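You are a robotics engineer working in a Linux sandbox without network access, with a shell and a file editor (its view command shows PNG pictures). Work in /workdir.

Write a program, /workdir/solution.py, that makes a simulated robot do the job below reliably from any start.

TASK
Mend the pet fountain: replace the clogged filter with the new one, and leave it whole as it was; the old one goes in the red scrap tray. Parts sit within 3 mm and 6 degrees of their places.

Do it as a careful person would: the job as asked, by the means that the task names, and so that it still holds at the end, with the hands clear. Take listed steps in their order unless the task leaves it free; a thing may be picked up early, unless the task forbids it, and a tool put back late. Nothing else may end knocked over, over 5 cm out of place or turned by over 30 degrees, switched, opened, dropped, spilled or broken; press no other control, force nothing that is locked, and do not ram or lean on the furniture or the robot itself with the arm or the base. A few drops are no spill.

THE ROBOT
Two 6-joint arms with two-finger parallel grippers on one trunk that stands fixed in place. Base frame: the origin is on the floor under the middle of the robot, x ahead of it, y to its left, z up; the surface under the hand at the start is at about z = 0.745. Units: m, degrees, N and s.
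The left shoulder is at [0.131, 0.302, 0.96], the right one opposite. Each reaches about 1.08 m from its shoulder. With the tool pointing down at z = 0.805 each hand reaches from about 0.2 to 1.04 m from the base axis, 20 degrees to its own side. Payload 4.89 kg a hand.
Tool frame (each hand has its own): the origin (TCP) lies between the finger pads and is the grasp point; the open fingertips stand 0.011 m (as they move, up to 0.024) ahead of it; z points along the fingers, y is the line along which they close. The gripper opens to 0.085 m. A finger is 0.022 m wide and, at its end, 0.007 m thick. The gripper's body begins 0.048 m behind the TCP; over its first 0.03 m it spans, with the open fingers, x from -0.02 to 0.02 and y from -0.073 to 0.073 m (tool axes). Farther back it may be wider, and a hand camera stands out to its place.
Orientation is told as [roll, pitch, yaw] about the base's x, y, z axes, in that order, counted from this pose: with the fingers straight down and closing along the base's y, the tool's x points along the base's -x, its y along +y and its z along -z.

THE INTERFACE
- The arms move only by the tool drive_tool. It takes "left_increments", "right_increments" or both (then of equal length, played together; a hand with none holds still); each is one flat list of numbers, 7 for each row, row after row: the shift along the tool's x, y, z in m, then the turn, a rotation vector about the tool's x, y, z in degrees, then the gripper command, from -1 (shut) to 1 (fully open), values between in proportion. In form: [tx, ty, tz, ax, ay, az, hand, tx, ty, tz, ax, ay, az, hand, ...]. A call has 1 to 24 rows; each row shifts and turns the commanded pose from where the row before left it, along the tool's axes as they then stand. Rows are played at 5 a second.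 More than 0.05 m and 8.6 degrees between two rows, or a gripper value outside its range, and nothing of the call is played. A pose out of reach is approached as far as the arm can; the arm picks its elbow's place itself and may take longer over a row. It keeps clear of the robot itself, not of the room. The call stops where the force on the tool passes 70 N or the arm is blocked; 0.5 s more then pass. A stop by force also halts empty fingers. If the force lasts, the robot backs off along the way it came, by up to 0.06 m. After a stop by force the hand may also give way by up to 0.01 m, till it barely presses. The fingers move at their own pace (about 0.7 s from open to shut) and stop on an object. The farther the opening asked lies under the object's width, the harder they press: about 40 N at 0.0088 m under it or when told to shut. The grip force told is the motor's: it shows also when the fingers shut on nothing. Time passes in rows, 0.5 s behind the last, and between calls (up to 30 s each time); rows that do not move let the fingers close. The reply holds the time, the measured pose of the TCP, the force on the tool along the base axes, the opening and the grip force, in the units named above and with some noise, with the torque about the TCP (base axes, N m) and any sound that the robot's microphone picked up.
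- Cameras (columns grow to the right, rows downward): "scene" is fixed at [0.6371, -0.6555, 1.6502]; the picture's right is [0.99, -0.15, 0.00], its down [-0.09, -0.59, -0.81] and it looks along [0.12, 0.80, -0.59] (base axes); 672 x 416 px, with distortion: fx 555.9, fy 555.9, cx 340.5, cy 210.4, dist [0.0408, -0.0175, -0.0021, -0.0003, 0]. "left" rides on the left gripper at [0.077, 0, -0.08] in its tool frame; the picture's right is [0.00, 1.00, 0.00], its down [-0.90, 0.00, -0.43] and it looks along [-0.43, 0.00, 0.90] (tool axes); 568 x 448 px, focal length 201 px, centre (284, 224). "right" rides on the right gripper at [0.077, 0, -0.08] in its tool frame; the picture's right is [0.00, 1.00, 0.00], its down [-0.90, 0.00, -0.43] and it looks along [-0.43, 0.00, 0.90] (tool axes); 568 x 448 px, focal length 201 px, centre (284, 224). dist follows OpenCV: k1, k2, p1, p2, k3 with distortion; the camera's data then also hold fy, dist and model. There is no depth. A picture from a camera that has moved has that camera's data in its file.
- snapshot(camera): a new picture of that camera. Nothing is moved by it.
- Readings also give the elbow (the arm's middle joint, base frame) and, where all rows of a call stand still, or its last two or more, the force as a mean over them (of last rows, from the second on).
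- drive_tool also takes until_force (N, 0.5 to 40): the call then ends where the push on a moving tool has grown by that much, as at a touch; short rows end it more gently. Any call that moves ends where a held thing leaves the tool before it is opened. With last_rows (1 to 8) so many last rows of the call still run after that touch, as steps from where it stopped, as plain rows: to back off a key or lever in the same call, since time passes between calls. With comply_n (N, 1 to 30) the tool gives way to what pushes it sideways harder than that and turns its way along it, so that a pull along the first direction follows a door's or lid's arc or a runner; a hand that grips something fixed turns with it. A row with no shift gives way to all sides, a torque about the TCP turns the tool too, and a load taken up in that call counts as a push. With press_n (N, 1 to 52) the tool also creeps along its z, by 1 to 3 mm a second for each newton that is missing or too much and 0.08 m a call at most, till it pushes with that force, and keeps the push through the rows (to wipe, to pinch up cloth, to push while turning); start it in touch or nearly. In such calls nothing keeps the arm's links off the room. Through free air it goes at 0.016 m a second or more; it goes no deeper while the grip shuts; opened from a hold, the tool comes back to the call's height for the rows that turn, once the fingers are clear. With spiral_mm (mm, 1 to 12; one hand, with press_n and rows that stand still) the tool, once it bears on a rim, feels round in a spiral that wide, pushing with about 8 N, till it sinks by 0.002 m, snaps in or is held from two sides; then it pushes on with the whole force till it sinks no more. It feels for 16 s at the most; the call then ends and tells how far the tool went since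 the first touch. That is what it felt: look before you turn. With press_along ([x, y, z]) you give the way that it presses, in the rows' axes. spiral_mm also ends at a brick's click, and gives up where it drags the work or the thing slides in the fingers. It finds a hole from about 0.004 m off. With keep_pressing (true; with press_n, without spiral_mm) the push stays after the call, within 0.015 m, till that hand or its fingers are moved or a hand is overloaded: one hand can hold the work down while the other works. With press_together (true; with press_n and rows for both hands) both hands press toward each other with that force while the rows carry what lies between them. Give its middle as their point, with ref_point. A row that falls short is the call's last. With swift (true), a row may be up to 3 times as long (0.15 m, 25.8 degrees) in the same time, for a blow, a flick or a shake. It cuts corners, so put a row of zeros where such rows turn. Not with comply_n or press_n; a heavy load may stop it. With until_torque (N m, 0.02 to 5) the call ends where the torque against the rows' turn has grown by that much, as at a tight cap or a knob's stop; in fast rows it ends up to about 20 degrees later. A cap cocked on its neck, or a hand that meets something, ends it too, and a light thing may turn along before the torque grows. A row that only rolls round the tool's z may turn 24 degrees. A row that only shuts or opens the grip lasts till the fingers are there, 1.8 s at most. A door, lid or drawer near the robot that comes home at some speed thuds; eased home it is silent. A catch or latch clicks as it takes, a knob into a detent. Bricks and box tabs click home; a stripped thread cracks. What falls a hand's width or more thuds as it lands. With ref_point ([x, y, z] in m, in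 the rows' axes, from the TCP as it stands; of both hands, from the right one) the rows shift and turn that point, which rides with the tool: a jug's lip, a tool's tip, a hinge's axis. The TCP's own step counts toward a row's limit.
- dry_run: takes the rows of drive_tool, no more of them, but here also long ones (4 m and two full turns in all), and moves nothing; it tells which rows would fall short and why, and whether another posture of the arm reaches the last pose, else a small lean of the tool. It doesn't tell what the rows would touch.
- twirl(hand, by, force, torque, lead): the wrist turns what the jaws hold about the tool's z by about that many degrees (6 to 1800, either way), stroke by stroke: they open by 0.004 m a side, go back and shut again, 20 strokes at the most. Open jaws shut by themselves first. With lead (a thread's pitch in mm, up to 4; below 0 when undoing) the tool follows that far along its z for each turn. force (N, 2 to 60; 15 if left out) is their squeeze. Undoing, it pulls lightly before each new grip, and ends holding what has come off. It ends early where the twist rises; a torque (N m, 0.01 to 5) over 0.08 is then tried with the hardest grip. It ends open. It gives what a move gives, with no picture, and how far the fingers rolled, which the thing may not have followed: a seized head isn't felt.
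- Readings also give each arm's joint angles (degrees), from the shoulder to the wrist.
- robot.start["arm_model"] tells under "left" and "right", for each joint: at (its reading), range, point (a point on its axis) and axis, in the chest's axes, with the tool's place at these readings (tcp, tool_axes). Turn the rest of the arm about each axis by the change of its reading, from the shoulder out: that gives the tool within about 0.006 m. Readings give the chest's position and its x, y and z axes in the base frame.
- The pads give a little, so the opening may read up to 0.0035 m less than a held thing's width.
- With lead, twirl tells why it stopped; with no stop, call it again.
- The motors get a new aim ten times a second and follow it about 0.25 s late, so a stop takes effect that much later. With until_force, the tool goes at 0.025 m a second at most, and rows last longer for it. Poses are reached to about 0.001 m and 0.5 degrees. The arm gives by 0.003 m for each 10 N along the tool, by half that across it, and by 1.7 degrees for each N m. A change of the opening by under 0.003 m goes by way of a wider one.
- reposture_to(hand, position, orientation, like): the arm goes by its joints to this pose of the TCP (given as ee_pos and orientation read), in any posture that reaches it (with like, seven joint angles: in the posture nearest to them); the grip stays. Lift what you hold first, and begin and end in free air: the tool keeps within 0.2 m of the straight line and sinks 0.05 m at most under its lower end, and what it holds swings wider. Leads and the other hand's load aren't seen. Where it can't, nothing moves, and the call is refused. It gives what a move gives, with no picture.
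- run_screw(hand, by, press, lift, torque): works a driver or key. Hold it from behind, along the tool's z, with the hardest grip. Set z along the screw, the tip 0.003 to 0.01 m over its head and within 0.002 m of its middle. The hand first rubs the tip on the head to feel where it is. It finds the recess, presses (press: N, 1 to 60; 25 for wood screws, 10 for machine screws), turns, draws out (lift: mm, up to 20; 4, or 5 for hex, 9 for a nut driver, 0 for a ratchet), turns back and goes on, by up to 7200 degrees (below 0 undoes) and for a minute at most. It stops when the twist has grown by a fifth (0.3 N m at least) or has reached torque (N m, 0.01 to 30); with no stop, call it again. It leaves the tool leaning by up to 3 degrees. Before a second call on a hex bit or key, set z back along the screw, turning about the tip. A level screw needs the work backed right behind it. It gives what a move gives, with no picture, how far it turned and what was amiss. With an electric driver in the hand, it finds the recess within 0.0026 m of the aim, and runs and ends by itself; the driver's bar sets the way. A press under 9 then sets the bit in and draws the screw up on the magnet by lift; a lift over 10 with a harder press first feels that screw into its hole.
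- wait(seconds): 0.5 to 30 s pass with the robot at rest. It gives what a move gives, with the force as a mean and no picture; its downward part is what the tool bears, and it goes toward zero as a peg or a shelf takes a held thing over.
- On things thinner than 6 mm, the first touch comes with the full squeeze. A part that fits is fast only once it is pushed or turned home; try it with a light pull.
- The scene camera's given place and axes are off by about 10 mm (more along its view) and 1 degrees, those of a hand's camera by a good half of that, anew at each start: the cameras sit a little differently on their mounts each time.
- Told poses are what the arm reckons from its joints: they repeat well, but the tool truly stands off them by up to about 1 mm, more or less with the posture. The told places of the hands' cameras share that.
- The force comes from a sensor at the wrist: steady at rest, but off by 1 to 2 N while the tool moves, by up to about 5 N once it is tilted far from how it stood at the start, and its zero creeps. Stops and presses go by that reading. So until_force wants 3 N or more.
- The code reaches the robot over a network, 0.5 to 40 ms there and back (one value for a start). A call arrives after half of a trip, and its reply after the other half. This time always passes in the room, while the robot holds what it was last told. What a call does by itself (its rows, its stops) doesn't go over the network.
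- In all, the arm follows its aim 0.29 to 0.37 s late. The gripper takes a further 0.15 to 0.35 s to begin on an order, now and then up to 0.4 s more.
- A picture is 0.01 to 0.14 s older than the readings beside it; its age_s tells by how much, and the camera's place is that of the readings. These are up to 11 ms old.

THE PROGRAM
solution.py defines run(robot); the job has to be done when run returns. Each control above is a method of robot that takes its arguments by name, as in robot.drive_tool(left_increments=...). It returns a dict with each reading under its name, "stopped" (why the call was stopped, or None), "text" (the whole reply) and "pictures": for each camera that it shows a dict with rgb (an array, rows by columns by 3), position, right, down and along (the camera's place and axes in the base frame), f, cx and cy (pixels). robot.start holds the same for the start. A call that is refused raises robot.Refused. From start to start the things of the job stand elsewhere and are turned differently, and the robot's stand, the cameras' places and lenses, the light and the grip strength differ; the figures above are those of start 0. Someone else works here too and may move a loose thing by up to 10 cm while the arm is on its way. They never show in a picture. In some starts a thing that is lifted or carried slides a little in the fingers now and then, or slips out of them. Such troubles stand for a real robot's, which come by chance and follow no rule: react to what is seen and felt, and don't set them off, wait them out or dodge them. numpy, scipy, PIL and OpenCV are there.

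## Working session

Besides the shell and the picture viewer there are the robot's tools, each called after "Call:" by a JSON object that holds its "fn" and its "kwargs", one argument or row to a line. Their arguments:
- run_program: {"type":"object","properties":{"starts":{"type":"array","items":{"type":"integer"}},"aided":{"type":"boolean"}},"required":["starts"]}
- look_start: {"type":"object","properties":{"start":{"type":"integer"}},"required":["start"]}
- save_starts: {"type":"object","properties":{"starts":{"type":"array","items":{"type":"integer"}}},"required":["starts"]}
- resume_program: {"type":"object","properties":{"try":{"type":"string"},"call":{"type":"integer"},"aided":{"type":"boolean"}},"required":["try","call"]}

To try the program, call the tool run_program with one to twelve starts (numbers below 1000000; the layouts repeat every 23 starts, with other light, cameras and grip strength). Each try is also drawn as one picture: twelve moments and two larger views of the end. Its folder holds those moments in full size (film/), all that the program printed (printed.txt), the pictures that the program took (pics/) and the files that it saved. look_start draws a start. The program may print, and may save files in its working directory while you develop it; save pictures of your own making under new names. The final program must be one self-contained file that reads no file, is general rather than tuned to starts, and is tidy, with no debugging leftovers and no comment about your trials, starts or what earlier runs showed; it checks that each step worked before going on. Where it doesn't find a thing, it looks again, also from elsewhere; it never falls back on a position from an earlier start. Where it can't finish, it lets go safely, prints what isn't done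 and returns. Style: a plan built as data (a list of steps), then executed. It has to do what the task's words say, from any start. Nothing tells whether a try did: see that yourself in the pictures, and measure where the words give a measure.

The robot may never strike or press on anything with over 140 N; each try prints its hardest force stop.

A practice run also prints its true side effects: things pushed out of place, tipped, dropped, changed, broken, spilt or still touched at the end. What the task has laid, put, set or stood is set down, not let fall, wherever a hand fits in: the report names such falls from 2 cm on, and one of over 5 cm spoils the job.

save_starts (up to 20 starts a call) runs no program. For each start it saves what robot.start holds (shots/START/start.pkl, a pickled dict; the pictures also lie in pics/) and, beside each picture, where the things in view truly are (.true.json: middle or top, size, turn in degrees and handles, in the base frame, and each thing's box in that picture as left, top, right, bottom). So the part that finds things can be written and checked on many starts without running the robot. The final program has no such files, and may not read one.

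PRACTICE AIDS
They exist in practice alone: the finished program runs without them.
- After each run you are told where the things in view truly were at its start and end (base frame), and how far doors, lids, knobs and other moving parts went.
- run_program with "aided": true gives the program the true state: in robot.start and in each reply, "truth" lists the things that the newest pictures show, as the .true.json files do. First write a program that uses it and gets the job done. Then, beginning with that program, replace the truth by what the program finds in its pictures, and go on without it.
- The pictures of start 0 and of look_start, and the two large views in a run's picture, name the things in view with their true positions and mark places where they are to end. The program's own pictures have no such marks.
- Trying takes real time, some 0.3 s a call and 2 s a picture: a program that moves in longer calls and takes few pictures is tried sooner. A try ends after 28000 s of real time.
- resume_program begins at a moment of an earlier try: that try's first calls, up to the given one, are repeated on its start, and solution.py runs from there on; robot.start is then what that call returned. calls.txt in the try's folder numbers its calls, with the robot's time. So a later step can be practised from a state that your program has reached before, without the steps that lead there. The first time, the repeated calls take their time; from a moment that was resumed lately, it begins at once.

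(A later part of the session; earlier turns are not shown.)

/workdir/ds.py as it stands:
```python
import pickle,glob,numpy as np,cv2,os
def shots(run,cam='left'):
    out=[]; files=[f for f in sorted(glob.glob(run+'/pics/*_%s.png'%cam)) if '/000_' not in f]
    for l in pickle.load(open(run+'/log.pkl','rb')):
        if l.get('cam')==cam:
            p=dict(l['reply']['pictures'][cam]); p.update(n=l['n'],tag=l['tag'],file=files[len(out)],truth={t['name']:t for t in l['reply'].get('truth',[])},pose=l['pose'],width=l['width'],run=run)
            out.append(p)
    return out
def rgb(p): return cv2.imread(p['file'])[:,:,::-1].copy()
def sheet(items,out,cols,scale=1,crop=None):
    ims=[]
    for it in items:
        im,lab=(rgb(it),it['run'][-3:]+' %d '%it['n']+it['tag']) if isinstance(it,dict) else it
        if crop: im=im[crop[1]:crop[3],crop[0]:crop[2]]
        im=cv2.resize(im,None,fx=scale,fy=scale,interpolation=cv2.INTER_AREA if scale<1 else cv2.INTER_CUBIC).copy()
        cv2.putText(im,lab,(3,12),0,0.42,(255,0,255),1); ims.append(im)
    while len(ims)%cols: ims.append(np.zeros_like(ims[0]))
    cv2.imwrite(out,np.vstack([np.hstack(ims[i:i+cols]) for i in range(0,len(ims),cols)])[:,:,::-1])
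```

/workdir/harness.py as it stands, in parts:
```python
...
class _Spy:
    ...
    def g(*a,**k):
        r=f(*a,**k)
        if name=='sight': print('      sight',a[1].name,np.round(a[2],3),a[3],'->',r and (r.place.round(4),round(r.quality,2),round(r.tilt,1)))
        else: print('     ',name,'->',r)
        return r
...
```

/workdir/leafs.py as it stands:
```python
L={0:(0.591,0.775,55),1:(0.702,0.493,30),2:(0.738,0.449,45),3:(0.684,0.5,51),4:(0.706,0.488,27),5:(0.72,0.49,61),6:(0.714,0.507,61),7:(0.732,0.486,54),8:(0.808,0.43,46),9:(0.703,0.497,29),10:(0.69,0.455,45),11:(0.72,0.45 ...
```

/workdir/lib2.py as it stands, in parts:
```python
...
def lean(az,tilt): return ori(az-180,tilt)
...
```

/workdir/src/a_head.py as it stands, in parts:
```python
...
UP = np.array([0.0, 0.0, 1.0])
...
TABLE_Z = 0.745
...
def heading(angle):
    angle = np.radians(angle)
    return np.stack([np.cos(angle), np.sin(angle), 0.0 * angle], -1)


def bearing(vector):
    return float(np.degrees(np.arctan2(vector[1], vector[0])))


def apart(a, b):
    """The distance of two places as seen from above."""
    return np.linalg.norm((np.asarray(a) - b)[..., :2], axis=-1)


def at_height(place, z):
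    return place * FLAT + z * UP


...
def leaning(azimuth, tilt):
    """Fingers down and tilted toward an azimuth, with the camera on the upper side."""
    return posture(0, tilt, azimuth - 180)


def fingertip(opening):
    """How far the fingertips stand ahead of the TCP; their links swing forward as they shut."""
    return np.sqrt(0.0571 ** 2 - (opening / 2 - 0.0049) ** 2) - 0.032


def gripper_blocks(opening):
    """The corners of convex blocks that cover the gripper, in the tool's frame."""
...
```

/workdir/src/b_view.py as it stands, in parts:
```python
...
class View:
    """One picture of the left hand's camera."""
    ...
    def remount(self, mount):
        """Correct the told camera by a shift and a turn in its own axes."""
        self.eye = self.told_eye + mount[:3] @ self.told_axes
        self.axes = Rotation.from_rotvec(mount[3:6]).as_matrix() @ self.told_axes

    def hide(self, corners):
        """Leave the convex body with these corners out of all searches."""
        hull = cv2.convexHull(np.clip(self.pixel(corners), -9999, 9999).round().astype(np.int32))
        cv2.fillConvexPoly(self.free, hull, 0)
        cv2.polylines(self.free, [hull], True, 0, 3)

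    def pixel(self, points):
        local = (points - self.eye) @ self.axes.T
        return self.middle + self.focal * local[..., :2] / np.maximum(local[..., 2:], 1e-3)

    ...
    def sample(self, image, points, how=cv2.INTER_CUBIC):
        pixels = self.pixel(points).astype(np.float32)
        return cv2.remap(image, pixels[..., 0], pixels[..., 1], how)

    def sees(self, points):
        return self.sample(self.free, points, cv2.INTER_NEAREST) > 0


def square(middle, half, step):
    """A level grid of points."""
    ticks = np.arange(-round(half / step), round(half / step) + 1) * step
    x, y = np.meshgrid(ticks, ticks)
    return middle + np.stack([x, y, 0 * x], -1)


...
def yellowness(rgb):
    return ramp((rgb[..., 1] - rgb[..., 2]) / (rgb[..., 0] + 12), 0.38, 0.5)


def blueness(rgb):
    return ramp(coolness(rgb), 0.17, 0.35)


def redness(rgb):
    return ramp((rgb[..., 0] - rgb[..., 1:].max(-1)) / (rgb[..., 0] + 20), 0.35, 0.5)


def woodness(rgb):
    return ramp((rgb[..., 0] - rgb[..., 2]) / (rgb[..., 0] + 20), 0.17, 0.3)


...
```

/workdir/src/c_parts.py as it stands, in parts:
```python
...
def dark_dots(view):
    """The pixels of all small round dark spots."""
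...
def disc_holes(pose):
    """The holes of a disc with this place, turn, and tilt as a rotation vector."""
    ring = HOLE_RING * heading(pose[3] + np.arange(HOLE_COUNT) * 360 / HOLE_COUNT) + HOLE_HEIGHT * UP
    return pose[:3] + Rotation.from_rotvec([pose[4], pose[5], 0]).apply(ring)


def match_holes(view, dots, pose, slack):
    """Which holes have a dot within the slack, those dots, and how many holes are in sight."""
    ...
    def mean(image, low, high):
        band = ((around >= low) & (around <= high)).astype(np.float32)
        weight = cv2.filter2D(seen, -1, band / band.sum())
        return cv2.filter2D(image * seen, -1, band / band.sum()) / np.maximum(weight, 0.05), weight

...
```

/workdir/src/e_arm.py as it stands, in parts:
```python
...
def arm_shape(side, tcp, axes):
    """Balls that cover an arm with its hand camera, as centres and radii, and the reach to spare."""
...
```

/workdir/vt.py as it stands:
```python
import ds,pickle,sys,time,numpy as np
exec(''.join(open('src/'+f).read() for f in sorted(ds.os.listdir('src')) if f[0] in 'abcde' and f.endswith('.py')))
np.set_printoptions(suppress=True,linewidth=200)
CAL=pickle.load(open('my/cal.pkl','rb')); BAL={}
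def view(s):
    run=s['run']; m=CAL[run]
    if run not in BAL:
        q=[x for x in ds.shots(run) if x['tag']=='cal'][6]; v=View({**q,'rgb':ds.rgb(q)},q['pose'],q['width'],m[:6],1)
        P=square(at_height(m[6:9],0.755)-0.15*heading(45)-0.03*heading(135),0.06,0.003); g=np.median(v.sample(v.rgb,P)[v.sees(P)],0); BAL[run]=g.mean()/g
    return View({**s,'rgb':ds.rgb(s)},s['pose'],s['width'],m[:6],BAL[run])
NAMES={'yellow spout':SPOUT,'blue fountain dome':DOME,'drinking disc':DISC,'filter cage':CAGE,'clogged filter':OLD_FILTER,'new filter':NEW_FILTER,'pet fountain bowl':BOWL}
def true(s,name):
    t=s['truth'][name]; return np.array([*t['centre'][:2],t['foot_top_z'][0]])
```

View /workdir/my/a.png

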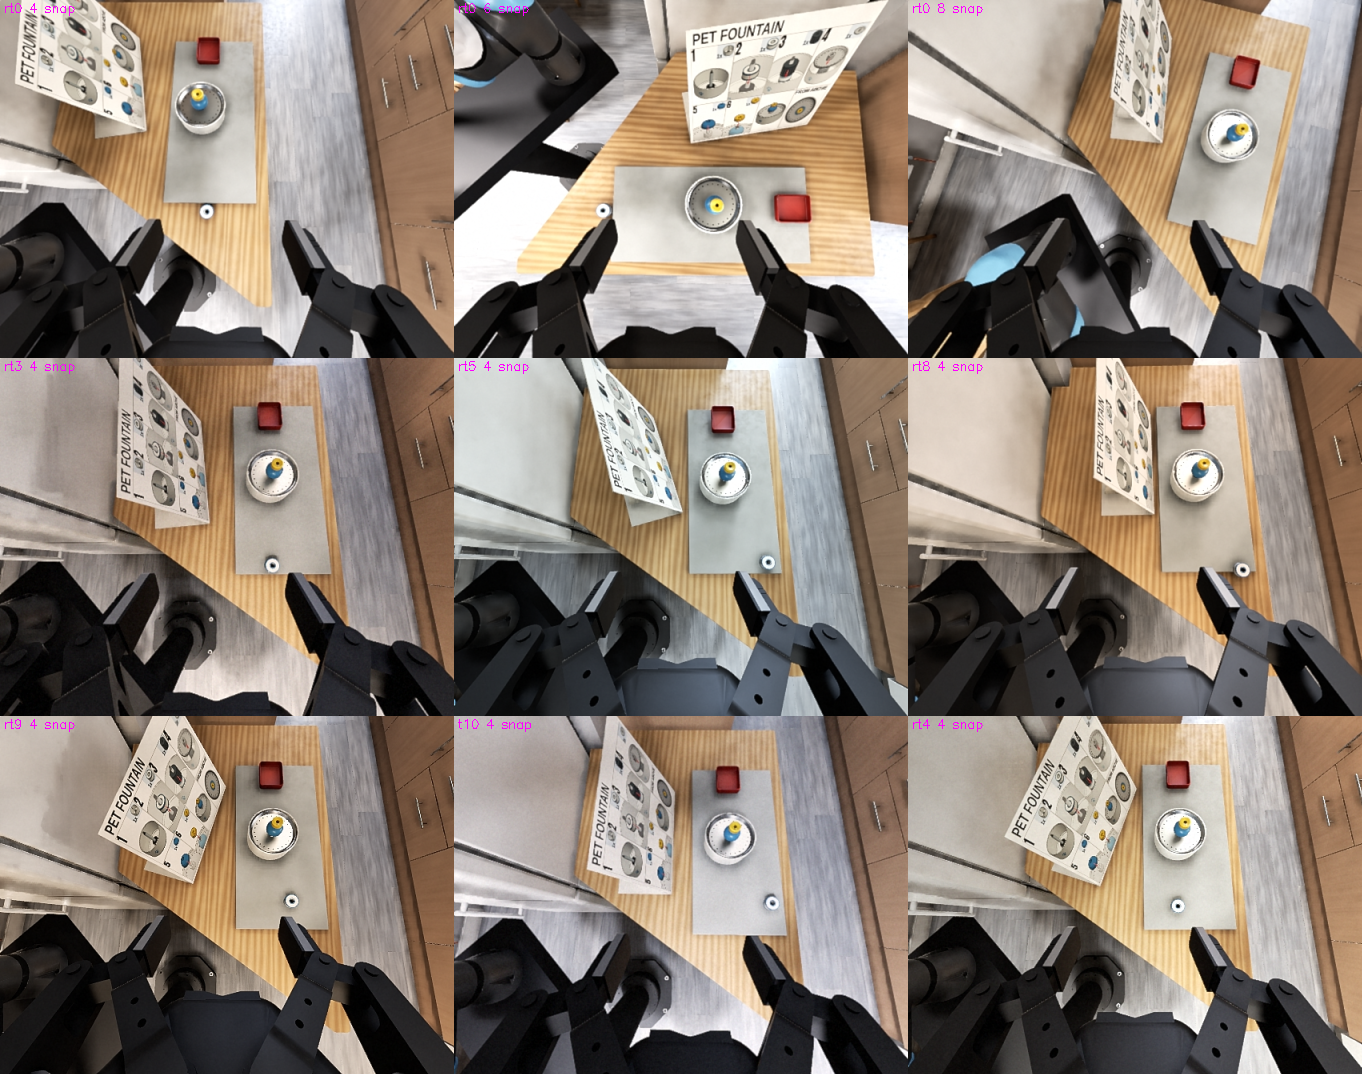

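```bash
cd /workdir && cat > src/d_scene.py <<'EOF'

# ---------------------------------------------------------------- finding the flat things

@dataclass
class Frame:
    """The place and turn of a thing that stands level."""
    place: np.ndarray
    yaw: float

    def axes(self):
        return np.stack([heading(self.yaw), heading(self.yaw + 90), UP], 1)

    def at(self, local):
        return self.place + np.asarray(local) @ self.axes().T

    def local(self, points):
        return (points - self.place) @ self.axes()


def rectangle(half_x, half_y, z):
    return np.array([(-half_x, -half_y, z), (half_x, -half_y, z), (half_x, half_y, z), (-half_x, half_y, z)])


# The faces of each thing in its own frame, which lies on the table.
BOARD = [rectangle(0.33, 0.16, 0.01)]
TRAY = [rectangle(0.055, 0.045, 0.032), rectangle(0.055, 0.045, 0.011)]
LEAFLET = [np.array([(-0.21, -0.094, 0.0), (0.21, -0.094, 0.0), (0.21, 0.092, 0.265), (-0.21, 0.092, 0.265)]),
           rectangle(0.21, 0.096, 0.002)]
BOARD_Z, TRAY_FLOOR_Z = TABLE_Z + 0.01, TABLE_Z + 0.014


def edge_pairs(faces, margin):
    """Points just inside and just outside the edges of some rectangles."""
    pairs = []
    for corners in faces:
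        for start, end in zip(corners, np.roll(corners, -1, 0)):
            out = (start + end) / 2 - corners.mean(0)
            out *= margin / np.linalg.norm(out)
            pairs += [(point - out, point + out) for point in np.linspace(start, end, 14)[1:-1]]
    return np.array(pairs)


def fit_frame(views, kind, faces, places, yaws, coarse):
    """The frame in which the faces' edges best part the pixels of a kind from the others."""
    def scorer(margin, blur):
        images = [cv2.GaussianBlur(kind(view.rgb), (0, 0), blur) for view in views]
        pairs = edge_pairs(faces, margin)

        def score(places, yaw):
            points = places[:, None] + Frame(np.zeros(3), yaw).at(pairs.reshape(-1, 3))
            total = 0
            for view, image in zip(views, images):
                value, seen = view.sample(image, points, cv2.INTER_LINEAR), view.sees(points)
                total += ((value[:, ::2] - value[:, 1::2]) * (seen[:, ::2] & seen[:, 1::2])).mean(1)
            return total / len(views)
        return score

    rough = scorer(coarse, 2)
    scores = np.array([rough(places, yaw) for yaw in yaws])
    turn, spot = np.unravel_index(scores.argmax(), scores.shape)
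    pose, steps = np.r_[places[spot, :2], yaws[turn]], np.diag([coarse / 2, coarse / 2, 2])
    for score in (rough, scorer(0.004, 1)):
        result = minimize(lambda p: -score(np.array([[p[0], p[1], TABLE_Z]]), p[2])[0], pose,
                          method="Nelder-Mead", options={"initial_simplex": np.vstack([pose, pose + steps])})
        pose = result.x
    return Frame(np.array([pose[0], pose[1], TABLE_Z]), float(pose[2])), -float(result.fun)


def not_wood(rgb):
    return 1 - woodness(rgb)


def find_board(views):
    places = square(np.array([0.8, 0.2, TABLE_Z]), 0.45, 0.025).reshape(-1, 3)
    board, score = fit_frame(views, not_wood, BOARD, places, np.arange(-45, 135, 5), 0.02)
    return board if score > 0.35 else None


def find_leaflet(views, board):
    places = square(board.at([0, 0.45, 0]), 0.35, 0.02).reshape(-1, 3)
    places = places[board.local(places)[:, 1] > 0.2]
    leaflet, score = fit_frame(views, not_wood, LEAFLET, places, board.yaw + np.arange(-40, 41, 5), 0.018)
    return leaflet if score > 0.2 else None


def find_tray(views, board):
    points = square(board.at([0, 0, 0.03]), 0.5, 0.005)
    red = sum(view.sample(redness(view.rgb), points) * view.sees(points) for view in views)
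    red = cv2.blur(red, (15, 15)) * (np.abs(board.local(points)[..., 1]) < 0.3)
    places = square(at_height(points[np.unravel_index(red.argmax(), red.shape)], TABLE_Z), 0.03, 0.006)
    tray, score = fit_frame(views, redness, TRAY, places.reshape(-1, 3), board.yaw + np.arange(-90, 90, 10), 0.008)
    return tray if score > 0.2 else None


def find_fountain(view, board):
    """Roughly where the fountain stands, by its yellow spout."""
    points = square(at_height(board.place, BOARD_Z + SPOUT.seat + SPOUT.height), 0.35, 0.002)
    yellow = cv2.GaussianBlur(view.sample(yellowness(view.rgb), points) * view.sees(points), (0, 0), 5)
    blue = cv2.blur(view.sample(blueness(view.rgb), points), (41, 41))
    score = yellow * (blue > 0.03) * (np.abs(board.local(points)[..., 1]) < 0.16)
    top = np.unravel_index(score.argmax(), score.shape)
    return at_height(points[top], BOARD_Z) if score[top] > 0.4 else None


def table_depth(views, board):
    """How far the table reaches behind the board's middle."""
    along, back = np.meshgrid(np.arange(-0.15, 0.3, 0.01), np.arange(0.3, 0.9, 0.004))
    points = board.at(np.stack([along, back, 0 * back], -1))
    seen = sum(view.sees(points) for view in views).sum(1)
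    wood = sum(view.sample(woodness(view.rgb), points) * view.sees(points) for view in views).sum(1)
    return float(back[np.cumsum(wood - 0.5 * seen).argmax(), 0])


def grey_balance(view, board):
    """The factors that make the board grey."""
    points = board.at(square(np.array([-0.2, 0.0, 0.01]), 0.1, 0.004))
    colour = np.median(view.sample(view.rgb, points)[view.sees(points)], 0)
    return colour.mean() / colour


# ---------------------------------------------------------------- calibrating the camera

def spout_mouth(view, guess):
    """The pixel of the dark mouth in the yellow spout, or None."""
    points = square(guess, 0.045, 0.001)
    yellow = cv2.GaussianBlur(view.sample(yellowness(view.rgb), points) * view.sees(points), (0, 0), 9)
    if yellow.max() < 0.4:
        return None
    points = square(points[np.unravel_index(yellow.argmax(), yellow.shape)], 0.012, 0.00025)
    red = view.sample(view.rgb, points)[..., 0].copy()
    pit = cv2.GaussianBlur(red, (0, 0), 20) - cv2.GaussianBlur(red, (0, 0), 10)
    return view.pixel(points[np.unravel_index(pit.argmax(), pit.shape)])


def fit_mount(views, bowl):
    """The camera's true mount and the disc's place, from pictures of the whole fountain, or None."""
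    mouth = bowl + (SPOUT.seat + SPOUT_MOUTH) * UP
    mouths = [(view, spout_mouth(view, mouth)) for view in views]
    mouths = [(view, pixel) for view, pixel in mouths if pixel is not None]
    if len(mouths) < 5:
        return None

    def misfit(unknowns, holes):
        errors = [unknowns[:3] * 40, unknowns[3:6] * 20]
        for view in views:
            view.remount(unknowns[:6])
        errors += [0.3 * (view.pixel(unknowns[6:9]) - pixel) for view, pixel in mouths]
        errors += [(view.pixel(disc_holes(unknowns[9:])[found]) - pixels).ravel() for view, found, pixels in holes]
        return np.concatenate(errors)

    unknowns = least_squares(misfit, np.r_[np.zeros(6), mouth], args=([],), loss="soft_l1", f_scale=0.2).x
    misfit(unknowns, [])
    disc = unknowns[6:9] - (SPOUT.seat + SPOUT_MOUTH - DISC.seat) * UP
    dots = [dark_dots(view) for view in views]
    turn = max(np.arange(0, 360 / HOLE_COUNT), key=lambda turn: sum(
        match_holes(view, spots, np.r_[disc, turn, 0, 0], 0.002)[0].sum() for view, spots in zip(views, dots)))
    unknowns = np.r_[unknowns, disc, turn, 0, 0]
    for slack in (0.004, 0.002):
        holes = [(view, *match_holes(view, spots, unknowns[9:], slack)[:2]) for view, spots in zip(views, dots)]
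        unknowns = least_squares(misfit, unknowns, args=(holes,), loss="cauchy", f_scale=0.4, x_scale="jac").x
        errors = np.abs(misfit(unknowns, holes))
    if sum(found.sum() >= 8 for _, found, _ in holes) < 4 or np.median(errors) > 0.4:
        return None
    return unknowns[:6], unknowns[9:12]
EOF
cat > vt2.py <<'EOF'
from vt import *
from leafs import L
import re
for run in sorted(ds.glob.glob('runs/018*')):
    s=ds.shots(run)[0]; i=int(re.findall(r'\d+',run)[-1]); t0=time.time()
    v=View({**s,'rgb':ds.rgb(s)},s['pose'],s['width'],np.zeros(6),1)
    _ff=fit_frame; sc=[]
    def fit_frame(*a):
        r=_ff(*a); sc.append(round(r[1],2)); return r
    import vt; vt.fit_frame=fit_frame
    b=find_board([v]); bal=grey_balance(v,b)
    v=View({**s,'rgb':ds.rgb(s)},s['pose'],s['width'],np.zeros(6),bal)
    l=find_leaflet([v],b); v.hide(l.at(np.vstack(LEAFLET))); c=find_fountain(v,b); t=find_tray([v],b)
    C=true(s,'yellow spout'); f=Frame(at_height(C,0.745),45)
    print(i,sc,bal.round(2),'board',((b.place-f.at([0,-0.035,0]))[:2]*1e3).round(),round(b.yaw,1),'leaf',((l.place[:2]-L[i][:2])*1e3).round(),round(l.yaw-L[i][2],1),'fount',((c-C)[:2]*1e3).round(),'tray',((t.place-f.at([0.27,-0.015,0]))[:2]*1e3).round(),round(t.yaw),'depth %.3f'%table_depth([v],b),'%.1fs'%(time.time()-t0))
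    fit_frame=vt.fit_frame=_ff
for run in CAL:
    S=[s for s in ds.shots(run) if s['tag']=='cal']; t0=time.time()
    V=[View({**s,'rgb':ds.rgb(s)},s['pose'],s['width'],np.zeros(6),1) for s in S]
    r=fit_mount(V,at_height(true(S[0],'yellow spout'),0.755)+[0.012,-0.01,0])
    print(run,r and (((r[0]-CAL[run][:6])*1e3).round(1),((r[1]-true(S[0],'drinking disc'))*1e3).round(1)),'%.1fs'%(time.time()-t0))
EOF
python vt2.py
```

```text
0 [0.61, 0.31, 0.4] [0.98 0.99 1.03] board [ -4. -10.] 44.3 leaf [ 1. -9.] -1.4 fount [ -5. -15.] tray [-12. -17.] 45 depth 0.596 1.0s
1 [0.41, 0.32, 0.35] [1.   0.98 1.02] board [-0. -5.] 44.5 leaf [  5. -10.] -0.6 fount [-11.  -8.] tray [-14. -20.] 42 depth 0.584 0.8s
10 [0.54, 0.26, 0.39] [1.   1.01 1.  ] board [ -5. -17.] 44.2 leaf [  2. -18.] -1.4 fount [-11. -17.] tray [-11. -27.] 41 depth 0.548 0.9s
11 [0.59, 0.27, 0.37] [0.95 0.99 1.07] board [ 11. -11.] 44.1 leaf [ 14. -10.] -1.4 fount [ 6. -8.] tray [ 17. -11.] 43 depth 0.596 1.0s
2 [0.63, 0.26, 0.37] [0.98 1.   1.02] board [6. 3.] 45.1 leaf [ 7. -2.] -0.1 fount [-3.  2.] tray [ 4. -1.] 41 depth 0.596 1.0s
3 [0.58, 0.28, 0.35] [0.95 1.   1.06] board [-2.  3.] 45.5 leaf [-5.  2.] -0.4 fount [-3.  4.] tray [ 2. 10.] 43 depth 0.596 0.9s
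4 [0.49, 0.31, 0.33] [0.98 0.99 1.03] board [-1.  6.] 44.7 leaf [1. 1.] -0.9 fount [-9.  3.] tray [-0.  4.] 42 depth 0.588 0.9sTraceback (most recent call last):
  File "/workdir/vt2.py", line 15, in <module>
    print(i,sc,bal.round(2),'board',((b.place-f.at([0,-0.035,0]))[:2]*1e3).round(),round(b.yaw,1),'leaf',((l.place[:2]-L[i][:2])*1e3).round(),round(l.yaw-L[i][2],1),'fount',((c-C)[:2]*1e3).round(),'tray',((t.place-f.at([0.27,-0.015,0]))[:2]*1e3).round(),round(t.yaw),'depth %.3f'%table_depth([v],b),'%.1fs'%(time.time()-t0))
                                                                                                                                                                               ~^~
TypeError: unsupported operand type(s) for -: 'NoneType' and 'float'
```

```bash
cd /workdir && python - <<'EOF'
from vt import *
ims=[]
for i in (5,1,6,7):
    s=ds.shots('runs/018_start%d'%i)[0]
    v=View({**s,'rgb':ds.rgb(s)},s['pose'],s['width'],np.zeros(6),1)
    b=find_board([v]); print(b)
    ims.append((ds.rgb(s),str(i)))
    m=np.stack([woodness(v.rgb),yellowness(v.rgb),blueness(v.rgb)],-1)*255
    ims.append((m.astype(np.uint8),''))
ds.sheet(ims,'my/a.png',4,crop=(60,0,460,320),scale=0.85)
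EOF
```

```text
Frame(place=array([0.8982604 , 0.21475421, 0.745     ]), yaw=45.193075465031946)
Frame(place=array([0.90858611, 0.20423045, 0.745     ]), yaw=44.48719475508692)
Frame(place=array([0.90109325, 0.20529945, 0.745     ]), yaw=44.952282281748985)
Frame(place=array([0.91673869, 0.20125938, 0.745     ]), yaw=44.81042719777541)
```

View /workdir/my/a.png

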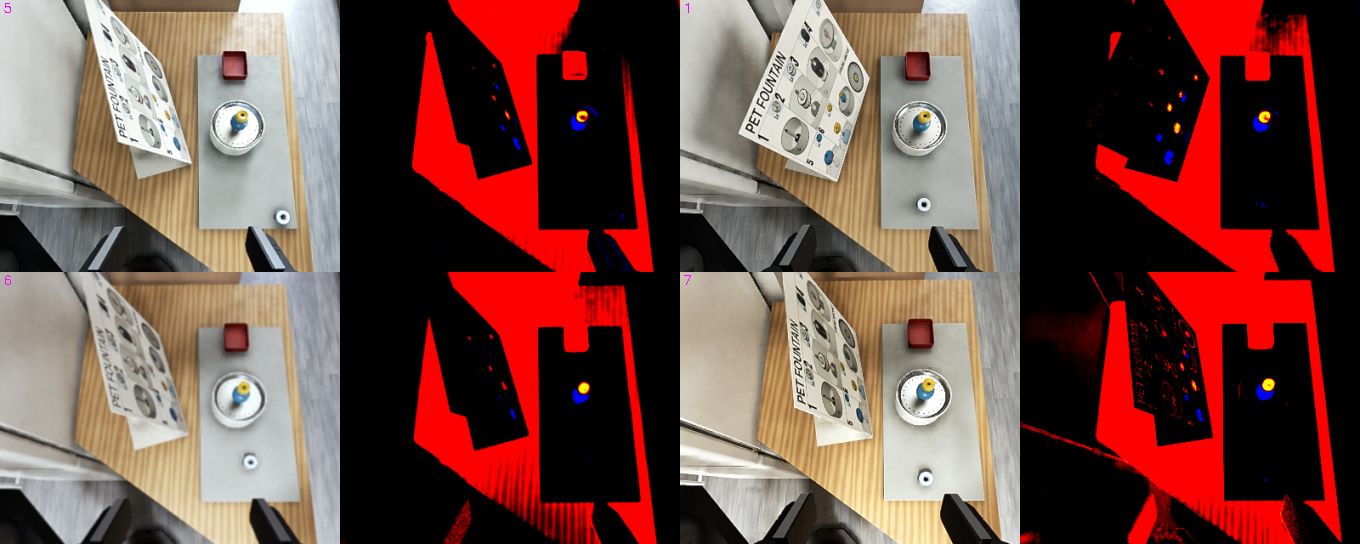

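```bash
cd /workdir && sed -i 's/if score\[top\] > 0.4 else None/if score[top] > 0.12 else None/; s/if yellow.max() < 0.4:/if yellow.max() < 0.2:/' src/d_scene.py && python vt2.py
```

```text
0 [0.61, 0.31, 0.4] [0.98 0.99 1.03] board [ -4. -10.] 44.3 leaf [ 1. -9.] -1.4 fount [ -5. -15.] tray [-12. -17.] 45 depth 0.596 1.0s
1 [0.41, 0.32, 0.35] [1.   0.98 1.02] board [-0. -5.] 44.5 leaf [  5. -10.] -0.6 fount [-11.  -8.] tray [-14. -20.] 42 depth 0.584 0.8s
10 [0.54, 0.26, 0.39] [1.   1.01 1.  ] board [ -5. -17.] 44.2 leaf [  2. -18.] -1.4 fount [-11. -17.] tray [-11. -27.] 41 depth 0.548 0.9s
11 [0.59, 0.27, 0.37] [0.95 0.99 1.07] board [ 11. -11.] 44.1 leaf [ 14. -10.] -1.4 fount [ 6. -8.] tray [ 17. -11.] 43 depth 0.596 0.9s
2 [0.63, 0.26, 0.37] [0.98 1.   1.02] board [6. 3.] 45.1 leaf [ 7. -2.] -0.1 fount [-3.  2.] tray [ 4. -1.] 41 depth 0.596 0.9s
3 [0.58, 0.28, 0.35] [0.95 1.   1.06] board [-2.  3.] 45.5 leaf [-5.  2.] -0.4 fount [-3.  4.] tray [ 2. 10.] 43 depth 0.596 1.0s
4 [0.49, 0.31, 0.33] [0.98 0.99 1.03] board [-1.  6.] 44.7 leaf [1. 1.] -0.9 fount [-9.  3.] tray [-0.  4.] 42 depth 0.588 1.0s
5 [0.39, 0.26, 0.31] [1.02 0.98 1.  ] board [-10.   6.] 45.2 leaf [-8. -2.] 0.4 fount [-18.   3.] tray [-28. -11.] 43 depth 0.588 0.9s
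6 [0.55, 0.26, 0.38] [1.02 0.99 0.99] board [-8. -4.] 45.0 leaf [ -3. -10.] -0.7 fount [-13.  -7.] tray [-18. -16.] 44 depth 0.588 1.0s
7 [0.64, 0.25, 0.43] [0.99 0.98 1.03] board [ 8. -7.] 44.8 leaf [ 9. -7.] -0.4 fount [ 3. -6.] tray [11. -5.] 43 depth 0.596 0.9s
8 [0.57, 0.27, 0.3] [0.93 0.99 1.09] board [8. 2.] 45.3 leaf [ 7. -5.] -0.5 fount [1. 3.] tray [13.  5.] 44 depth 0.596 1.0s
9 [0.41, 0.3, 0.36] [0.93 0.99 1.09] board [5. 7.] 44.4 leaf [9. 3.] -0.6 fount [-4.  2.] tray [-1. -1.] 42 depth 0.588 1.1s
runs/010_start3 (array([ 0. , -0.1, -0.5,  0.5,  0.2, -0. ]), array([0.1, 0.3, 0.1])) 0.4s
runs/010_start8 (array([ 0. , -0.1, -0.7,  0.4,  0.3, -0.4]), array([ 1. ,  0.2, -0.4])) 0.3s
runs/017_start0 (array([ 0.1,  0.6,  1.1, -1.8,  0.1, -0.4]), array([ 0.9, -0.4,  0.1])) 0.3s
runs/017_start1 (array([-0. ,  0.2,  0.3, -0.7, -0.2, -0. ]), array([0.6, 0.5, 0.9])) 0.3s
runs/017_start2 (array([ 0.1,  0.4,  0.7, -1.3,  0.1, -0.4]), array([0. , 1.3, 0. ])) 0.3s
runs/017_start4 (array([-0.1, -0.1, -0.4,  0.4, -0.1, -0.2]), array([-0.6,  0.5,  0.2])) 0.3s
runs/017_start5 (array([ 0.1,  0.2,  0.3, -0.6,  0.3, -0.5]), array([-0.9,  0. , -0.4])) 0.3s
runs/017_start6 (array([ 0. , -0. , -0. ,  0.1,  0.1,  0. ]), array([-0.4, -0.5, -0. ])) 0.3s
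runs/017_start7 (array([ 0.1,  0.2,  0.5, -0.8,  0.3, -0.1]), array([-0.4,  0.8,  0.6])) 0.3s
runs/017_start9 (array([-0.1, -0.2, -0.5,  0.6, -0.2, -0. ]), array([ 0.8, -1. , -0.6])) 0.3s
```

```bash
cd /workdir && sed -i 's/return board if score > 0.35/return board if score > 0.25/; s/return leaflet if score > 0.2 /return leaflet if score > 0.15 /; s/return tray if score > 0.2 /return tray if score > 0.15 /' src/d_scene.py && cat > src/f_room.py <<'EOF'

# ---------------------------------------------------------------- grips, and room for them

TILT = 30       # lets the post pass the palm, and puts the camera straight over a held part


def part_grip(part, foot, azimuth, tilt=TILT):
    """The left tool's pose for holding a part that stands there."""
    tip, sin, cos = fingertip(part.waist - 0.002), np.sin(np.radians(tilt)), np.cos(np.radians(tilt))
    back, up = tip * sin - 0.011 * cos + 0.002, part.bite + tip * cos + 0.011 * abs(sin)
    return foot - back * heading(azimuth) + up * UP, leaning(azimuth, tilt)


def leaflet_grip(leaflet, slant, back=0.0):
    """The right tool's pose for holding the leaflet's near edge, or so far short of that."""
    low, far, _, high = leaflet.at(LEAFLET[0])
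    along, rising = (far - low) / np.linalg.norm(far - low), (high - low) / np.linalg.norm(high - low)
    sin, cos = np.sin(np.radians(slant)), np.cos(np.radians(slant))
    x, z = -sin * along - cos * rising, cos * along - sin * rising
    return low + 0.12 * rising + 0.026 * along - (0.024 + back) * z, np.stack([x, np.cross(z, x), z], 1)


def usual_azimuth(place):
    return bearing(place - [0.06, 0.42, 0]) + 35


def outside(*gaps):
    return np.linalg.norm(np.maximum(gaps, 0), axis=0)


def gripper_skin(opening):
    return np.vstack([np.linspace(block[:, None], block, 4)[:2].reshape(-1, 3) for block in gripper_blocks(opening)])


class Table:
    """What is known of the things on the table."""

    def __init__(self, board, depth, leaflet, bowl, tray):
        self.board, self.depth, self.leaflet, self.bowl, self.tray = board, depth, leaflet, bowl, tray
        self.loose = {}         # the parts that are off the post, with their places

    def seat(self, part):
        return self.bowl + part.seat * UP

    def ground(self, place):
        on_board = (np.abs(self.board.local(place)[:2]) < BOARD[0][2, :2]).all()
        return at_height(place, BOARD_Z if on_board else TABLE_Z)

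    def gaps(self, points, part=None, over_post=False):
        """How far each point is from everything but the ground and this part."""
        x, y, z = self.leaflet.local(points).T
        side, face = np.abs(x) - 0.21, 0.575 * z - 0.818 * (y + 0.094)
        gaps = [outside(side, np.max([face, z - 0.265, y - 0.096, outside(z - 0.265, y - 0.096)], 0))]
        x, y, z = self.board.local(points).T
        gaps.append(outside(-0.2 - x, self.depth - y))
        radius, z = apart(points, self.bowl), points[:, 2] - BOARD_Z
        gaps.append(outside(np.abs(radius - 0.083) - 0.004, z - BOWL.height))
        if not over_post:
            gaps.append(outside(radius - 0.018, z - POST_HEIGHT - 0.01))
            gaps.append(outside(radius - DOME.radius, z - DOME.seat - DOME.height))
        gaps += [outside(apart(points, place) - other.radius, points[:, 2] - place[2] - other.height)
                 for other, place in self.loose.items() if other is not part]
        if part is not OLD_FILTER:
            gaps.append(outside(*(np.abs(self.tray.local(points)) - TRAY[0][2]).T))
        return np.min(gaps, 0)

    def arm_room(self, side, tcp, axes):
        """The least gap that an arm leaves in this pose; below zero if it can't take the pose."""
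        centres, radii, spare = arm_shape(side, tcp, axes)
        return min((np.minimum(self.gaps(centres), centres[:, 2] - BOARD_Z) - radii).min(), 4 * spare)

    def hand_room(self, tcp, axes, skin, part=None):
        over_post = part is not None and apart(tcp, self.bowl) < 0.02
        return min(self.arm_room("left", tcp, axes), self.gaps(tcp + skin @ axes.T, part, over_post).min())

    def best_lean(self, part, feet, tilts=(TILT,)):
        """The most room that the left arm can have with the part at all these places, and its lean."""
        skin, usual = gripper_skin(part.waist + 0.022), usual_azimuth(feet[0])
        options = []
        for tilt in tilts:
            for azimuth in usual + np.r_[-24:15:3, 15:150:10]:
                room = min(self.hand_room(*part_grip(part, foot, azimuth, tilt), skin, part) for foot in feet)
                oddness = abs(azimuth - usual) + 4 * abs(tilt - TILT)
                options.append((min(room, 0.025) - oddness * 3e-5, room, azimuth, tilt))
        return max(options)[1:]

    def way_to_tray(self):
        """The places of the clogged filter from over the post to the tray's floor."""
        along = self.tray.axes()[:, 0]
        goal = self.tray.place - 0.02 * along * np.sign(along @ (self.tray.place - self.bowl))
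        return [at_height(self.bowl + 0.42 * (goal - self.bowl), CARRY_Z),
                at_height(goal, TRAY_FLOOR_Z + 0.04), at_height(goal, TRAY_FLOOR_Z)]

    def scrap_lean(self):
        return self.best_lean(OLD_FILTER, [self.seat(OLD_FILTER)] + self.way_to_tray(), range(TILT, 52, 3))


CARRY_Z = BOARD_Z + POST_HEIGHT + 0.01
EOF
sed -i "s/if f\[0\] in 'abcde'/if f[0] in 'abcdef'/" vt.py
cat > vt3.py <<'EOF'
from vt import *
from leafs import L
FC={0:(0.742,0.446),8:(0.919,0.198),14:(0.919,0.198),19:(0.849,0.339)}
def table(i):
    c=np.array([*FC.get(i,(0.884,0.2335)),0.755]); f=Frame(at_height(c,0.745),45)
    return Table(Frame(f.at([0,-0.035,0]),45),0.596,Frame(np.array([*L[i][:2],0.745]),L[i][2]),c,Frame(f.at([0.27,-0.015,0]),45))
if __name__=='__main__':
  for i in (0,19,3,8,4,5):
    T=table(i); t0=time.time(); home=T.leaflet
    print(i,'home',np.round(T.scrap_lean(),3),'%.1fs'%(time.time()-t0),[round(T.arm_room('right',*leaflet_grip(home,b)),3) for b in (0,10,20,30,40)],'post',[np.round(T.best_lean(p,[T.seat(p)]),3) for p in (SPOUT,NEW_FILTER,CAGE)])
    if i in (19,3,8):
      for U in (0.05,0.1,0.15,0.2):
        for V in (0.466,0.43):
            T.leaflet=Frame(T.board.at([U,V,0]),45)
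            print('   ',U,V,np.round(T.scrap_lean(),3),[round(float(T.arm_room('right',*leaflet_grip(T.leaflet,b))),3) for b in (0,10,20,30,40)])
EOF
python vt3.py | sed 's/np.float64//g; s/array//g'
```

```text
0 home [ 0.013 37.183 33.   ] 0.4s [(-0.252), (-0.204), (-0.191), (-0.212), (-0.265)] post [([ 0.059, 37.183, 30.   ]), ([ 0.01 , 37.183, 30.   ]), ([ 0.008, 37.183, 30.   ])]
19 home [ 0.013 29.138 33.   ] 0.4s [(-0.1), (-0.06), (-0.016), (0.034), (0.034)] post [([ 0.059, 29.138, 30.   ]), ([ 0.01 , 29.138, 30.   ]), ([ 0.008, 29.138, 30.   ])]
    0.05 0.466 [ 0.013 29.138 33.   ] [-0.1, -0.06, -0.017, 0.03, -0.012]
    0.05 0.43 [ 0.013 29.138 33.   ] [-0.1, -0.06, -0.017, 0.029, 0.034]
    0.1 0.466 [ 0.013 29.138 33.   ] [-0.153, -0.119, -0.113, -0.135, -0.188]
    0.1 0.43 [ 0.013 29.138 33.   ] [-0.1, -0.06, -0.047, -0.069, -0.121]
    0.15 0.466 [ 0.013 29.138 33.   ] [-0.329, -0.294, -0.289, -0.312, -0.366]
    0.15 0.43 [ 0.013 29.138 33.   ] [-0.269, -0.232, -0.226, -0.249, -0.302]
    0.2 0.466 [ 0.013 29.138 33.   ] [-0.506, -0.472, -0.467, -0.491, -0.545]
    0.2 0.43 [ 0.013 29.138 33.   ] [-0.45, -0.413, -0.407, -0.43, -0.484]
3 home [-0.017 16.247 39.   ] 0.4s [(-0.1), (-0.06), (-0.019), (0.023), (0.034)] post [([ 0.059, 22.247, 30.   ]), ([ 0.01 , 22.247, 30.   ]), ([ 0.008, 22.247, 30.   ])]
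    0.05 0.466 [ 0.013 22.247 33.   ] [-0.1, -0.06, -0.018, 0.027, 0.034]
    0.05 0.43 [ 0.009 22.247 39.   ] [-0.1, -0.06, -0.018, 0.026, 0.034]
    0.1 0.466 [ 0.013 22.247 33.   ] [-0.1, -0.06, -0.018, 0.027, 0.034]
    0.1 0.43 [ 0.011 22.247 36.   ] [-0.1, -0.06, -0.018, 0.026, 0.034]
    0.15 0.466 [ 0.013 22.247 33.   ] [-0.1, -0.06, -0.018, 0.027, -0.015]
    0.15 0.43 [ 0.013 22.247 33.   ] [-0.1, -0.06, -0.018, 0.026, 0.034]
    0.2 0.466 [ 0.013 22.247 33.   ] [-0.178, -0.135, -0.126, -0.148, -0.201]
    0.2 0.43 [ 0.013 22.247 33.   ] [-0.133, -0.087, -0.075, -0.096, -0.149]
8 home [-0.045 17.51  33.   ] 0.4s [(-0.1), (-0.06), (-0.019), (0.023), (0.034)] post [([ 0.039, 20.51 , 30.   ]), ([ 0.01, 23.51, 30.  ]), ([ 0.008, 23.51 , 30.   ])]
    0.05 0.466 [-0.018 14.51  48.   ] [-0.1, -0.06, -0.018, 0.026, 0.034]
    0.05 0.43 [-0.047 14.51  48.   ] [-0.1, -0.06, -0.019, 0.025, 0.034]
    0.1 0.466 [-0.001 20.51  51.   ] [-0.1, -0.06, -0.018, 0.026, 0.034]
    0.1 0.43 [-0.014 26.51  51.   ] [-0.1, -0.06, -0.019, 0.025, 0.034]
    0.15 0.466 [ 0.009 17.51  39.   ] [-0.1, -0.06, -0.019, 0.026, 0.025]
    0.15 0.43 [ 0.005 20.51  42.   ] [-0.1, -0.06, -0.019, 0.025, 0.034]
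    0.2 0.466 [ 0.009 17.51  39.   ] [-0.116, -0.068, -0.056, -0.076, -0.129]
    0.2 0.43 [ 0.009 17.51  39.   ] [-0.1, -0.06, -0.019, -0.031, -0.084]
4 home [ 0.002 28.247 45.   ] 0.4s [(-0.1), (-0.06), (-0.014), (0.038), (0.034)] post [([ 0.059, 22.247, 30.   ]), ([ 0.01 , 22.247, 30.   ]), ([ 0.008, 22.247, 30.   ])]
5 home [-0.034 22.247 33.   ] 0.4s [(-0.1), (-0.06), (-0.019), (0.022), (0.034)] post [([ 0.059, 22.247, 30.   ]), ([ 0.01 , 22.247, 30.   ]), ([ 0.008, 22.247, 30.   ])]
```

```bash
cd /workdir && python - <<'EOF'
s=open('src/f_room.py').read()
s=s.replace('''        over_post = part is not None and apart(tcp, self.bowl) < 0.02
        return min(self.arm_room("left", tcp, axes), self.gaps(tcp + skin @ axes.T, part, over_post).min())
''','''        """The same for the left arm with its gripper, which needs only half as wide a gap."""
        over_post = part is not None and apart(tcp, self.bowl) < 0.02
        return min(self.arm_room("left", tcp, axes), 2.5 * self.gaps(tcp + skin @ axes.T, part, over_post).min())
''').replace("only half as wide a gap","less of a gap")
s=s.replace("def leaflet_grip(leaflet, slant, back=0.0):","def leaflet_grip(leaflet, back=0.0):").replace("np.sin(np.radians(slant)), np.cos(np.radians(slant))","np.sin(np.radians(33)), np.cos(np.radians(33))")
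open('src/f_room.py','w').write(s)
s=open('vt3.py').read()
s=s[:s.index("if __name__")]+'''if __name__=='__main__':
  for i in L:
    T=table(i); t0=time.time(); home=T.leaflet
    print(i,'home',np.round(T.scrap_lean(),3),round(T.arm_room('right',*leaflet_grip(home)),3),round(T.arm_room('right',*leaflet_grip(home,0.08)),3))
    if i in (19,3,8):
      for U in (0.05,0.1,0.125,0.15,0.175):
        for V in (0.466,0.45):
            T.leaflet=Frame(T.board.at([U,V,0]),45)
            print('   ',U,V,np.round(T.scrap_lean(),3),round(T.arm_room('right',*leaflet_grip(T.leaflet)),3),round(T.arm_room('right',*leaflet_grip(T.leaflet,0.08)),3))
'''
open('vt3.py','w').write(s)
EOF
python vt3.py | sed 's/np.float64//g; s/array//g'
```

```text
0 home [ 0.02  82.183 39.   ] -0.224 0.008
1 home [ 0.    16.247 42.   ] 0.043 0.091
2 home [-0.041 16.247 33.   ] 0.037 0.073
3 home [-0.017 16.247 39.   ] 0.036 0.072
    0.05 0.466 [ 0.02  22.247 39.   ] 0.042 0.079
    0.05 0.45 [ 0.02  22.247 39.   ] 0.041 0.079
    0.1 0.466 [ 0.02  22.247 39.   ] 0.041 0.066
    0.1 0.45 [ 0.02  22.247 39.   ] 0.041 0.078
    0.125 0.466 [ 0.02  22.247 39.   ] 0.041 0.053
    0.125 0.45 [ 0.02  22.247 39.   ] 0.04 0.068
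    0.15 0.466 [ 0.02  22.247 39.   ] 0.025 0.044
    0.15 0.45 [ 0.02  22.247 39.   ] 0.04 0.059
    0.175 0.466 [ 0.02  22.247 39.   ] -0.068 0.036
    0.175 0.45 [ 0.02  22.247 39.   ] -0.043 0.051
4 home [ 0.002 28.247 45.   ] 0.043 0.087
5 home [-0.034 22.247 33.   ] 0.034 0.07
6 home [-0.03  16.247 36.   ] 0.034 0.07
7 home [-0.036 22.247 33.   ] 0.035 0.071
8 home [-0.045 17.51  33.   ] 0.035 0.071
    0.05 0.466 [-0.018 14.51  48.   ] 0.04 0.077
    0.05 0.45 [-0.031 14.51  48.   ] 0.039 0.077
    0.1 0.466 [-0.001 20.51  51.   ] 0.04 0.066
    0.1 0.45 [-0.008 23.51  51.   ] 0.039 0.076
    0.125 0.466 [ 0.011 20.51  42.   ] 0.039 0.053
    0.125 0.45 [ 0.01 20.51 45.  ] 0.039 0.068
    0.15 0.466 [ 0.018 17.51  39.   ] 0.039 0.044
    0.15 0.45 [ 0.017 20.51  42.   ] 0.039 0.059
    0.175 0.466 [ 0.018 17.51  39.   ] 0.006 0.036
    0.175 0.45 [ 0.018 17.51  39.   ] 0.027 0.051
9 home [ 0.003 28.247 45.   ] 0.043 0.09
10 home [-0.027 22.247 36.   ] 0.038 0.074
11 home [-0.033 19.247 36.   ] 0.038 0.074
12 home [ 0.008 34.247 42.   ] 0.043 0.082
13 home [ 0.017 34.247 39.   ] 0.043 0.084
14 home [-0.045 17.51  33.   ] 0.036 0.072
15 home [-0.022 19.247 36.   ] 0.039 0.076
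17 home [-0.027 25.247 39.   ] 0.034 0.07
18 home [-0.031 16.247 36.   ] 0.036 0.072
19 home [ 0.02  29.138 39.   ] 0.043 0.09
    0.05 0.466 [ 0.02  29.138 39.   ] 0.027 0.083
    0.05 0.45 [ 0.02  29.138 39.   ] 0.043 0.082
    0.1 0.466 [ 0.02  29.138 39.   ] -0.148 0.046
    0.1 0.45 [ 0.02  29.138 39.   ] -0.118 0.079
    0.125 0.466 [ 0.02  29.138 39.   ] -0.236 -0.04
    0.125 0.45 [ 0.02  29.138 39.   ] -0.207 -0.007
    0.15 0.466 [ 0.02  29.138 39.   ] -0.325 -0.126
    0.15 0.45 [ 0.02  29.138 39.   ] -0.296 -0.094
    0.175 0.466 [ 0.02  29.138 39.   ] -0.414 -0.214
    0.175 0.45 [ 0.02  29.138 39.   ] -0.386 -0.182
20 home [-0.03  25.247 36.   ] 0.04 0.077
22 home [-0.02  19.247 39.   ] 0.035 0.071
```

```bash
cd /workdir && python - <<'EOF' | sed 's/np.float64//g; s/array//g'
from vt3 import *
for i in (3,8):
    T=table(i); T.leaflet=Frame(T.board.at([0.15,0.46,0]),45); skin=gripper_skin(0.068)
    for tilt in (30,33,36,39,42):
        for az in (14,18,22):
            out=[]
            for f in [T.seat(OLD_FILTER)]+T.way_to_tray():
                tcp,ax=part_grip(OLD_FILTER,f,az,tilt); C,R,sp=arm_shape('left',tcp,ax); g=np.minimum(T.gaps(C),C[:,2]-BOARD_Z)-R
                out.append('%.3f(%d) sp %.3f sk %.3f'%(g.min(),g.argmin()//12,sp,T.gaps(tcp+skin@ax.T,OLD_FILTER,apart(tcp,T.bowl)<0.02).min()))
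            print(i,tilt,az,' | '.join(out))
EOF
```

```text
3 30 14 0.010(4) sp 0.182 sk 0.015 | 0.037(0) sp 0.113 sk 0.057 | 0.054(0) sp -1.000 sk 0.112 | 0.050(0) sp -1.000 sk 0.097
3 30 18 0.010(4) sp 0.177 sk 0.015 | 0.041(0) sp 0.110 sk 0.060 | 0.058(0) sp 0.019 sk 0.115 | 0.052(0) sp 0.019 sk 0.099
3 30 22 0.010(4) sp 0.173 sk 0.015 | 0.045(0) sp 0.106 sk 0.060 | 0.061(0) sp 0.016 sk 0.116 | 0.052(0) sp 0.016 sk 0.099
3 33 14 0.013(4) sp 0.190 sk 0.013 | 0.037(0) sp 0.123 sk 0.055 | 0.053(0) sp -1.000 sk 0.108 | 0.056(0) sp -1.000 sk 0.093
3 33 18 0.013(4) sp 0.185 sk 0.013 | 0.041(0) sp 0.120 sk 0.057 | 0.057(0) sp 0.028 sk 0.111 | 0.058(0) sp 0.028 sk 0.094
3 33 22 0.013(4) sp 0.180 sk 0.013 | 0.046(0) sp 0.115 sk 0.059 | 0.061(0) sp 0.025 sk 0.111 | 0.059(0) sp 0.024 sk 0.094
3 36 14 0.017(4) sp 0.197 sk 0.011 | 0.037(0) sp 0.133 sk 0.052 | 0.052(0) sp -1.000 sk 0.104 | 0.053(3) sp -1.000 sk 0.088
3 36 18 0.017(4) sp 0.192 sk 0.011 | 0.042(0) sp 0.128 sk 0.055 | 0.056(0) sp 0.036 sk 0.106 | 0.050(3) sp 0.036 sk 0.089
3 36 22 0.017(4) sp 0.186 sk 0.011 | 0.047(0) sp 0.124 sk 0.057 | 0.061(0) sp 0.033 sk 0.106 | 0.047(3) sp 0.032 sk 0.090
3 39 14 0.020(4) sp 0.204 sk 0.009 | 0.038(0) sp 0.141 sk 0.050 | 0.051(0) sp -1.000 sk 0.100 | 0.043(3) sp -1.000 sk 0.083
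3 39 18 0.020(4) sp 0.198 sk 0.009 | 0.043(0) sp 0.137 sk 0.052 | 0.056(0) sp 0.044 sk 0.101 | 0.038(3) sp 0.042 sk 0.085
3 39 22 0.020(4) sp 0.192 sk 0.009 | 0.049(0) sp 0.131 sk 0.054 | 0.061(0) sp 0.040 sk 0.101 | 0.035(3) sp 0.038 sk 0.085
3 42 14 0.024(4) sp 0.209 sk 0.007 | 0.040(0) sp 0.149 sk 0.047 | 0.051(0) sp -1.000 sk 0.096 | 0.034(3) sp -1.000 sk 0.079
3 42 18 0.024(4) sp 0.203 sk 0.007 | 0.045(0) sp 0.144 sk 0.050 | 0.056(0) sp 0.051 sk 0.096 | 0.028(3) sp 0.048 sk 0.080
3 42 22 0.024(4) sp 0.197 sk 0.007 | 0.051(0) sp 0.138 sk 0.052 | 0.058(3) sp 0.046 sk 0.096 | 0.023(3) sp 0.044 sk 0.081
8 30 14 0.010(4) sp 0.137 sk 0.015 | 0.015(0) sp 0.072 sk 0.057 | 0.016(1) sp -0.016 sk 0.112 | 0.003(1) sp -0.016 sk 0.097
8 30 18 0.010(4) sp 0.133 sk 0.015 | 0.019(0) sp 0.068 sk 0.060 | 0.020(1) sp -0.019 sk 0.115 | 0.008(1) sp -0.019 sk 0.099
8 30 22 0.010(4) sp 0.128 sk 0.015 | 0.024(0) sp 0.064 sk 0.060 | 0.024(1) sp -0.022 sk 0.116 | 0.012(1) sp -0.022 sk 0.099
8 33 14 0.013(4) sp 0.145 sk 0.013 | 0.015(0) sp 0.082 sk 0.055 | 0.013(1) sp -0.007 sk 0.108 | 0.001(1) sp -0.007 sk 0.093
8 33 18 0.013(4) sp 0.140 sk 0.013 | 0.019(0) sp 0.078 sk 0.057 | 0.018(1) sp -0.010 sk 0.111 | 0.006(1) sp -0.010 sk 0.094
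8 33 22 0.013(4) sp 0.135 sk 0.013 | 0.024(0) sp 0.073 sk 0.059 | 0.022(1) sp -0.014 sk 0.111 | 0.011(1) sp -0.014 sk 0.094
8 36 14 0.017(4) sp 0.152 sk 0.011 | 0.015(0) sp 0.091 sk 0.052 | 0.021(1) sp 0.001 sk 0.104 | 0.005(1) sp 0.001 sk 0.088
8 36 18 0.017(4) sp 0.147 sk 0.011 | 0.020(0) sp 0.086 sk 0.055 | 0.016(1) sp -0.002 sk 0.106 | 0.004(1) sp -0.003 sk 0.089
8 36 22 0.017(4) sp 0.141 sk 0.011 | 0.025(0) sp 0.081 sk 0.057 | 0.021(1) sp -0.006 sk 0.106 | 0.009(1) sp -0.007 sk 0.090
8 39 14 0.020(4) sp 0.158 sk 0.009 | 0.016(0) sp 0.099 sk 0.050 | 0.026(0) sp 0.009 sk 0.100 | 0.018(1) sp 0.008 sk 0.083
8 39 18 0.020(4) sp 0.153 sk 0.009 | 0.021(0) sp 0.094 sk 0.052 | 0.031(0) sp 0.005 sk 0.101 | 0.018(1) sp 0.004 sk 0.085
8 39 22 0.020(4) sp 0.147 sk 0.009 | 0.026(0) sp 0.089 sk 0.054 | 0.027(1) sp 0.001 sk 0.101 | 0.008(1) sp -0.000 sk 0.085
8 42 14 0.024(4) sp 0.164 sk 0.007 | 0.017(0) sp 0.107 sk 0.047 | 0.026(0) sp 0.016 sk 0.096 | 0.023(1) sp 0.014 sk 0.079
8 42 18 0.024(4) sp 0.158 sk 0.007 | 0.022(0) sp 0.102 sk 0.050 | 0.031(0) sp 0.012 sk 0.096 | 0.024(1) sp 0.010 sk 0.080
8 42 22 0.024(4) sp 0.152 sk 0.007 | 0.028(0) sp 0.096 sk 0.052 | 0.036(0) sp 0.007 sk 0.096 | 0.024(1) sp 0.005 sk 0.081
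```

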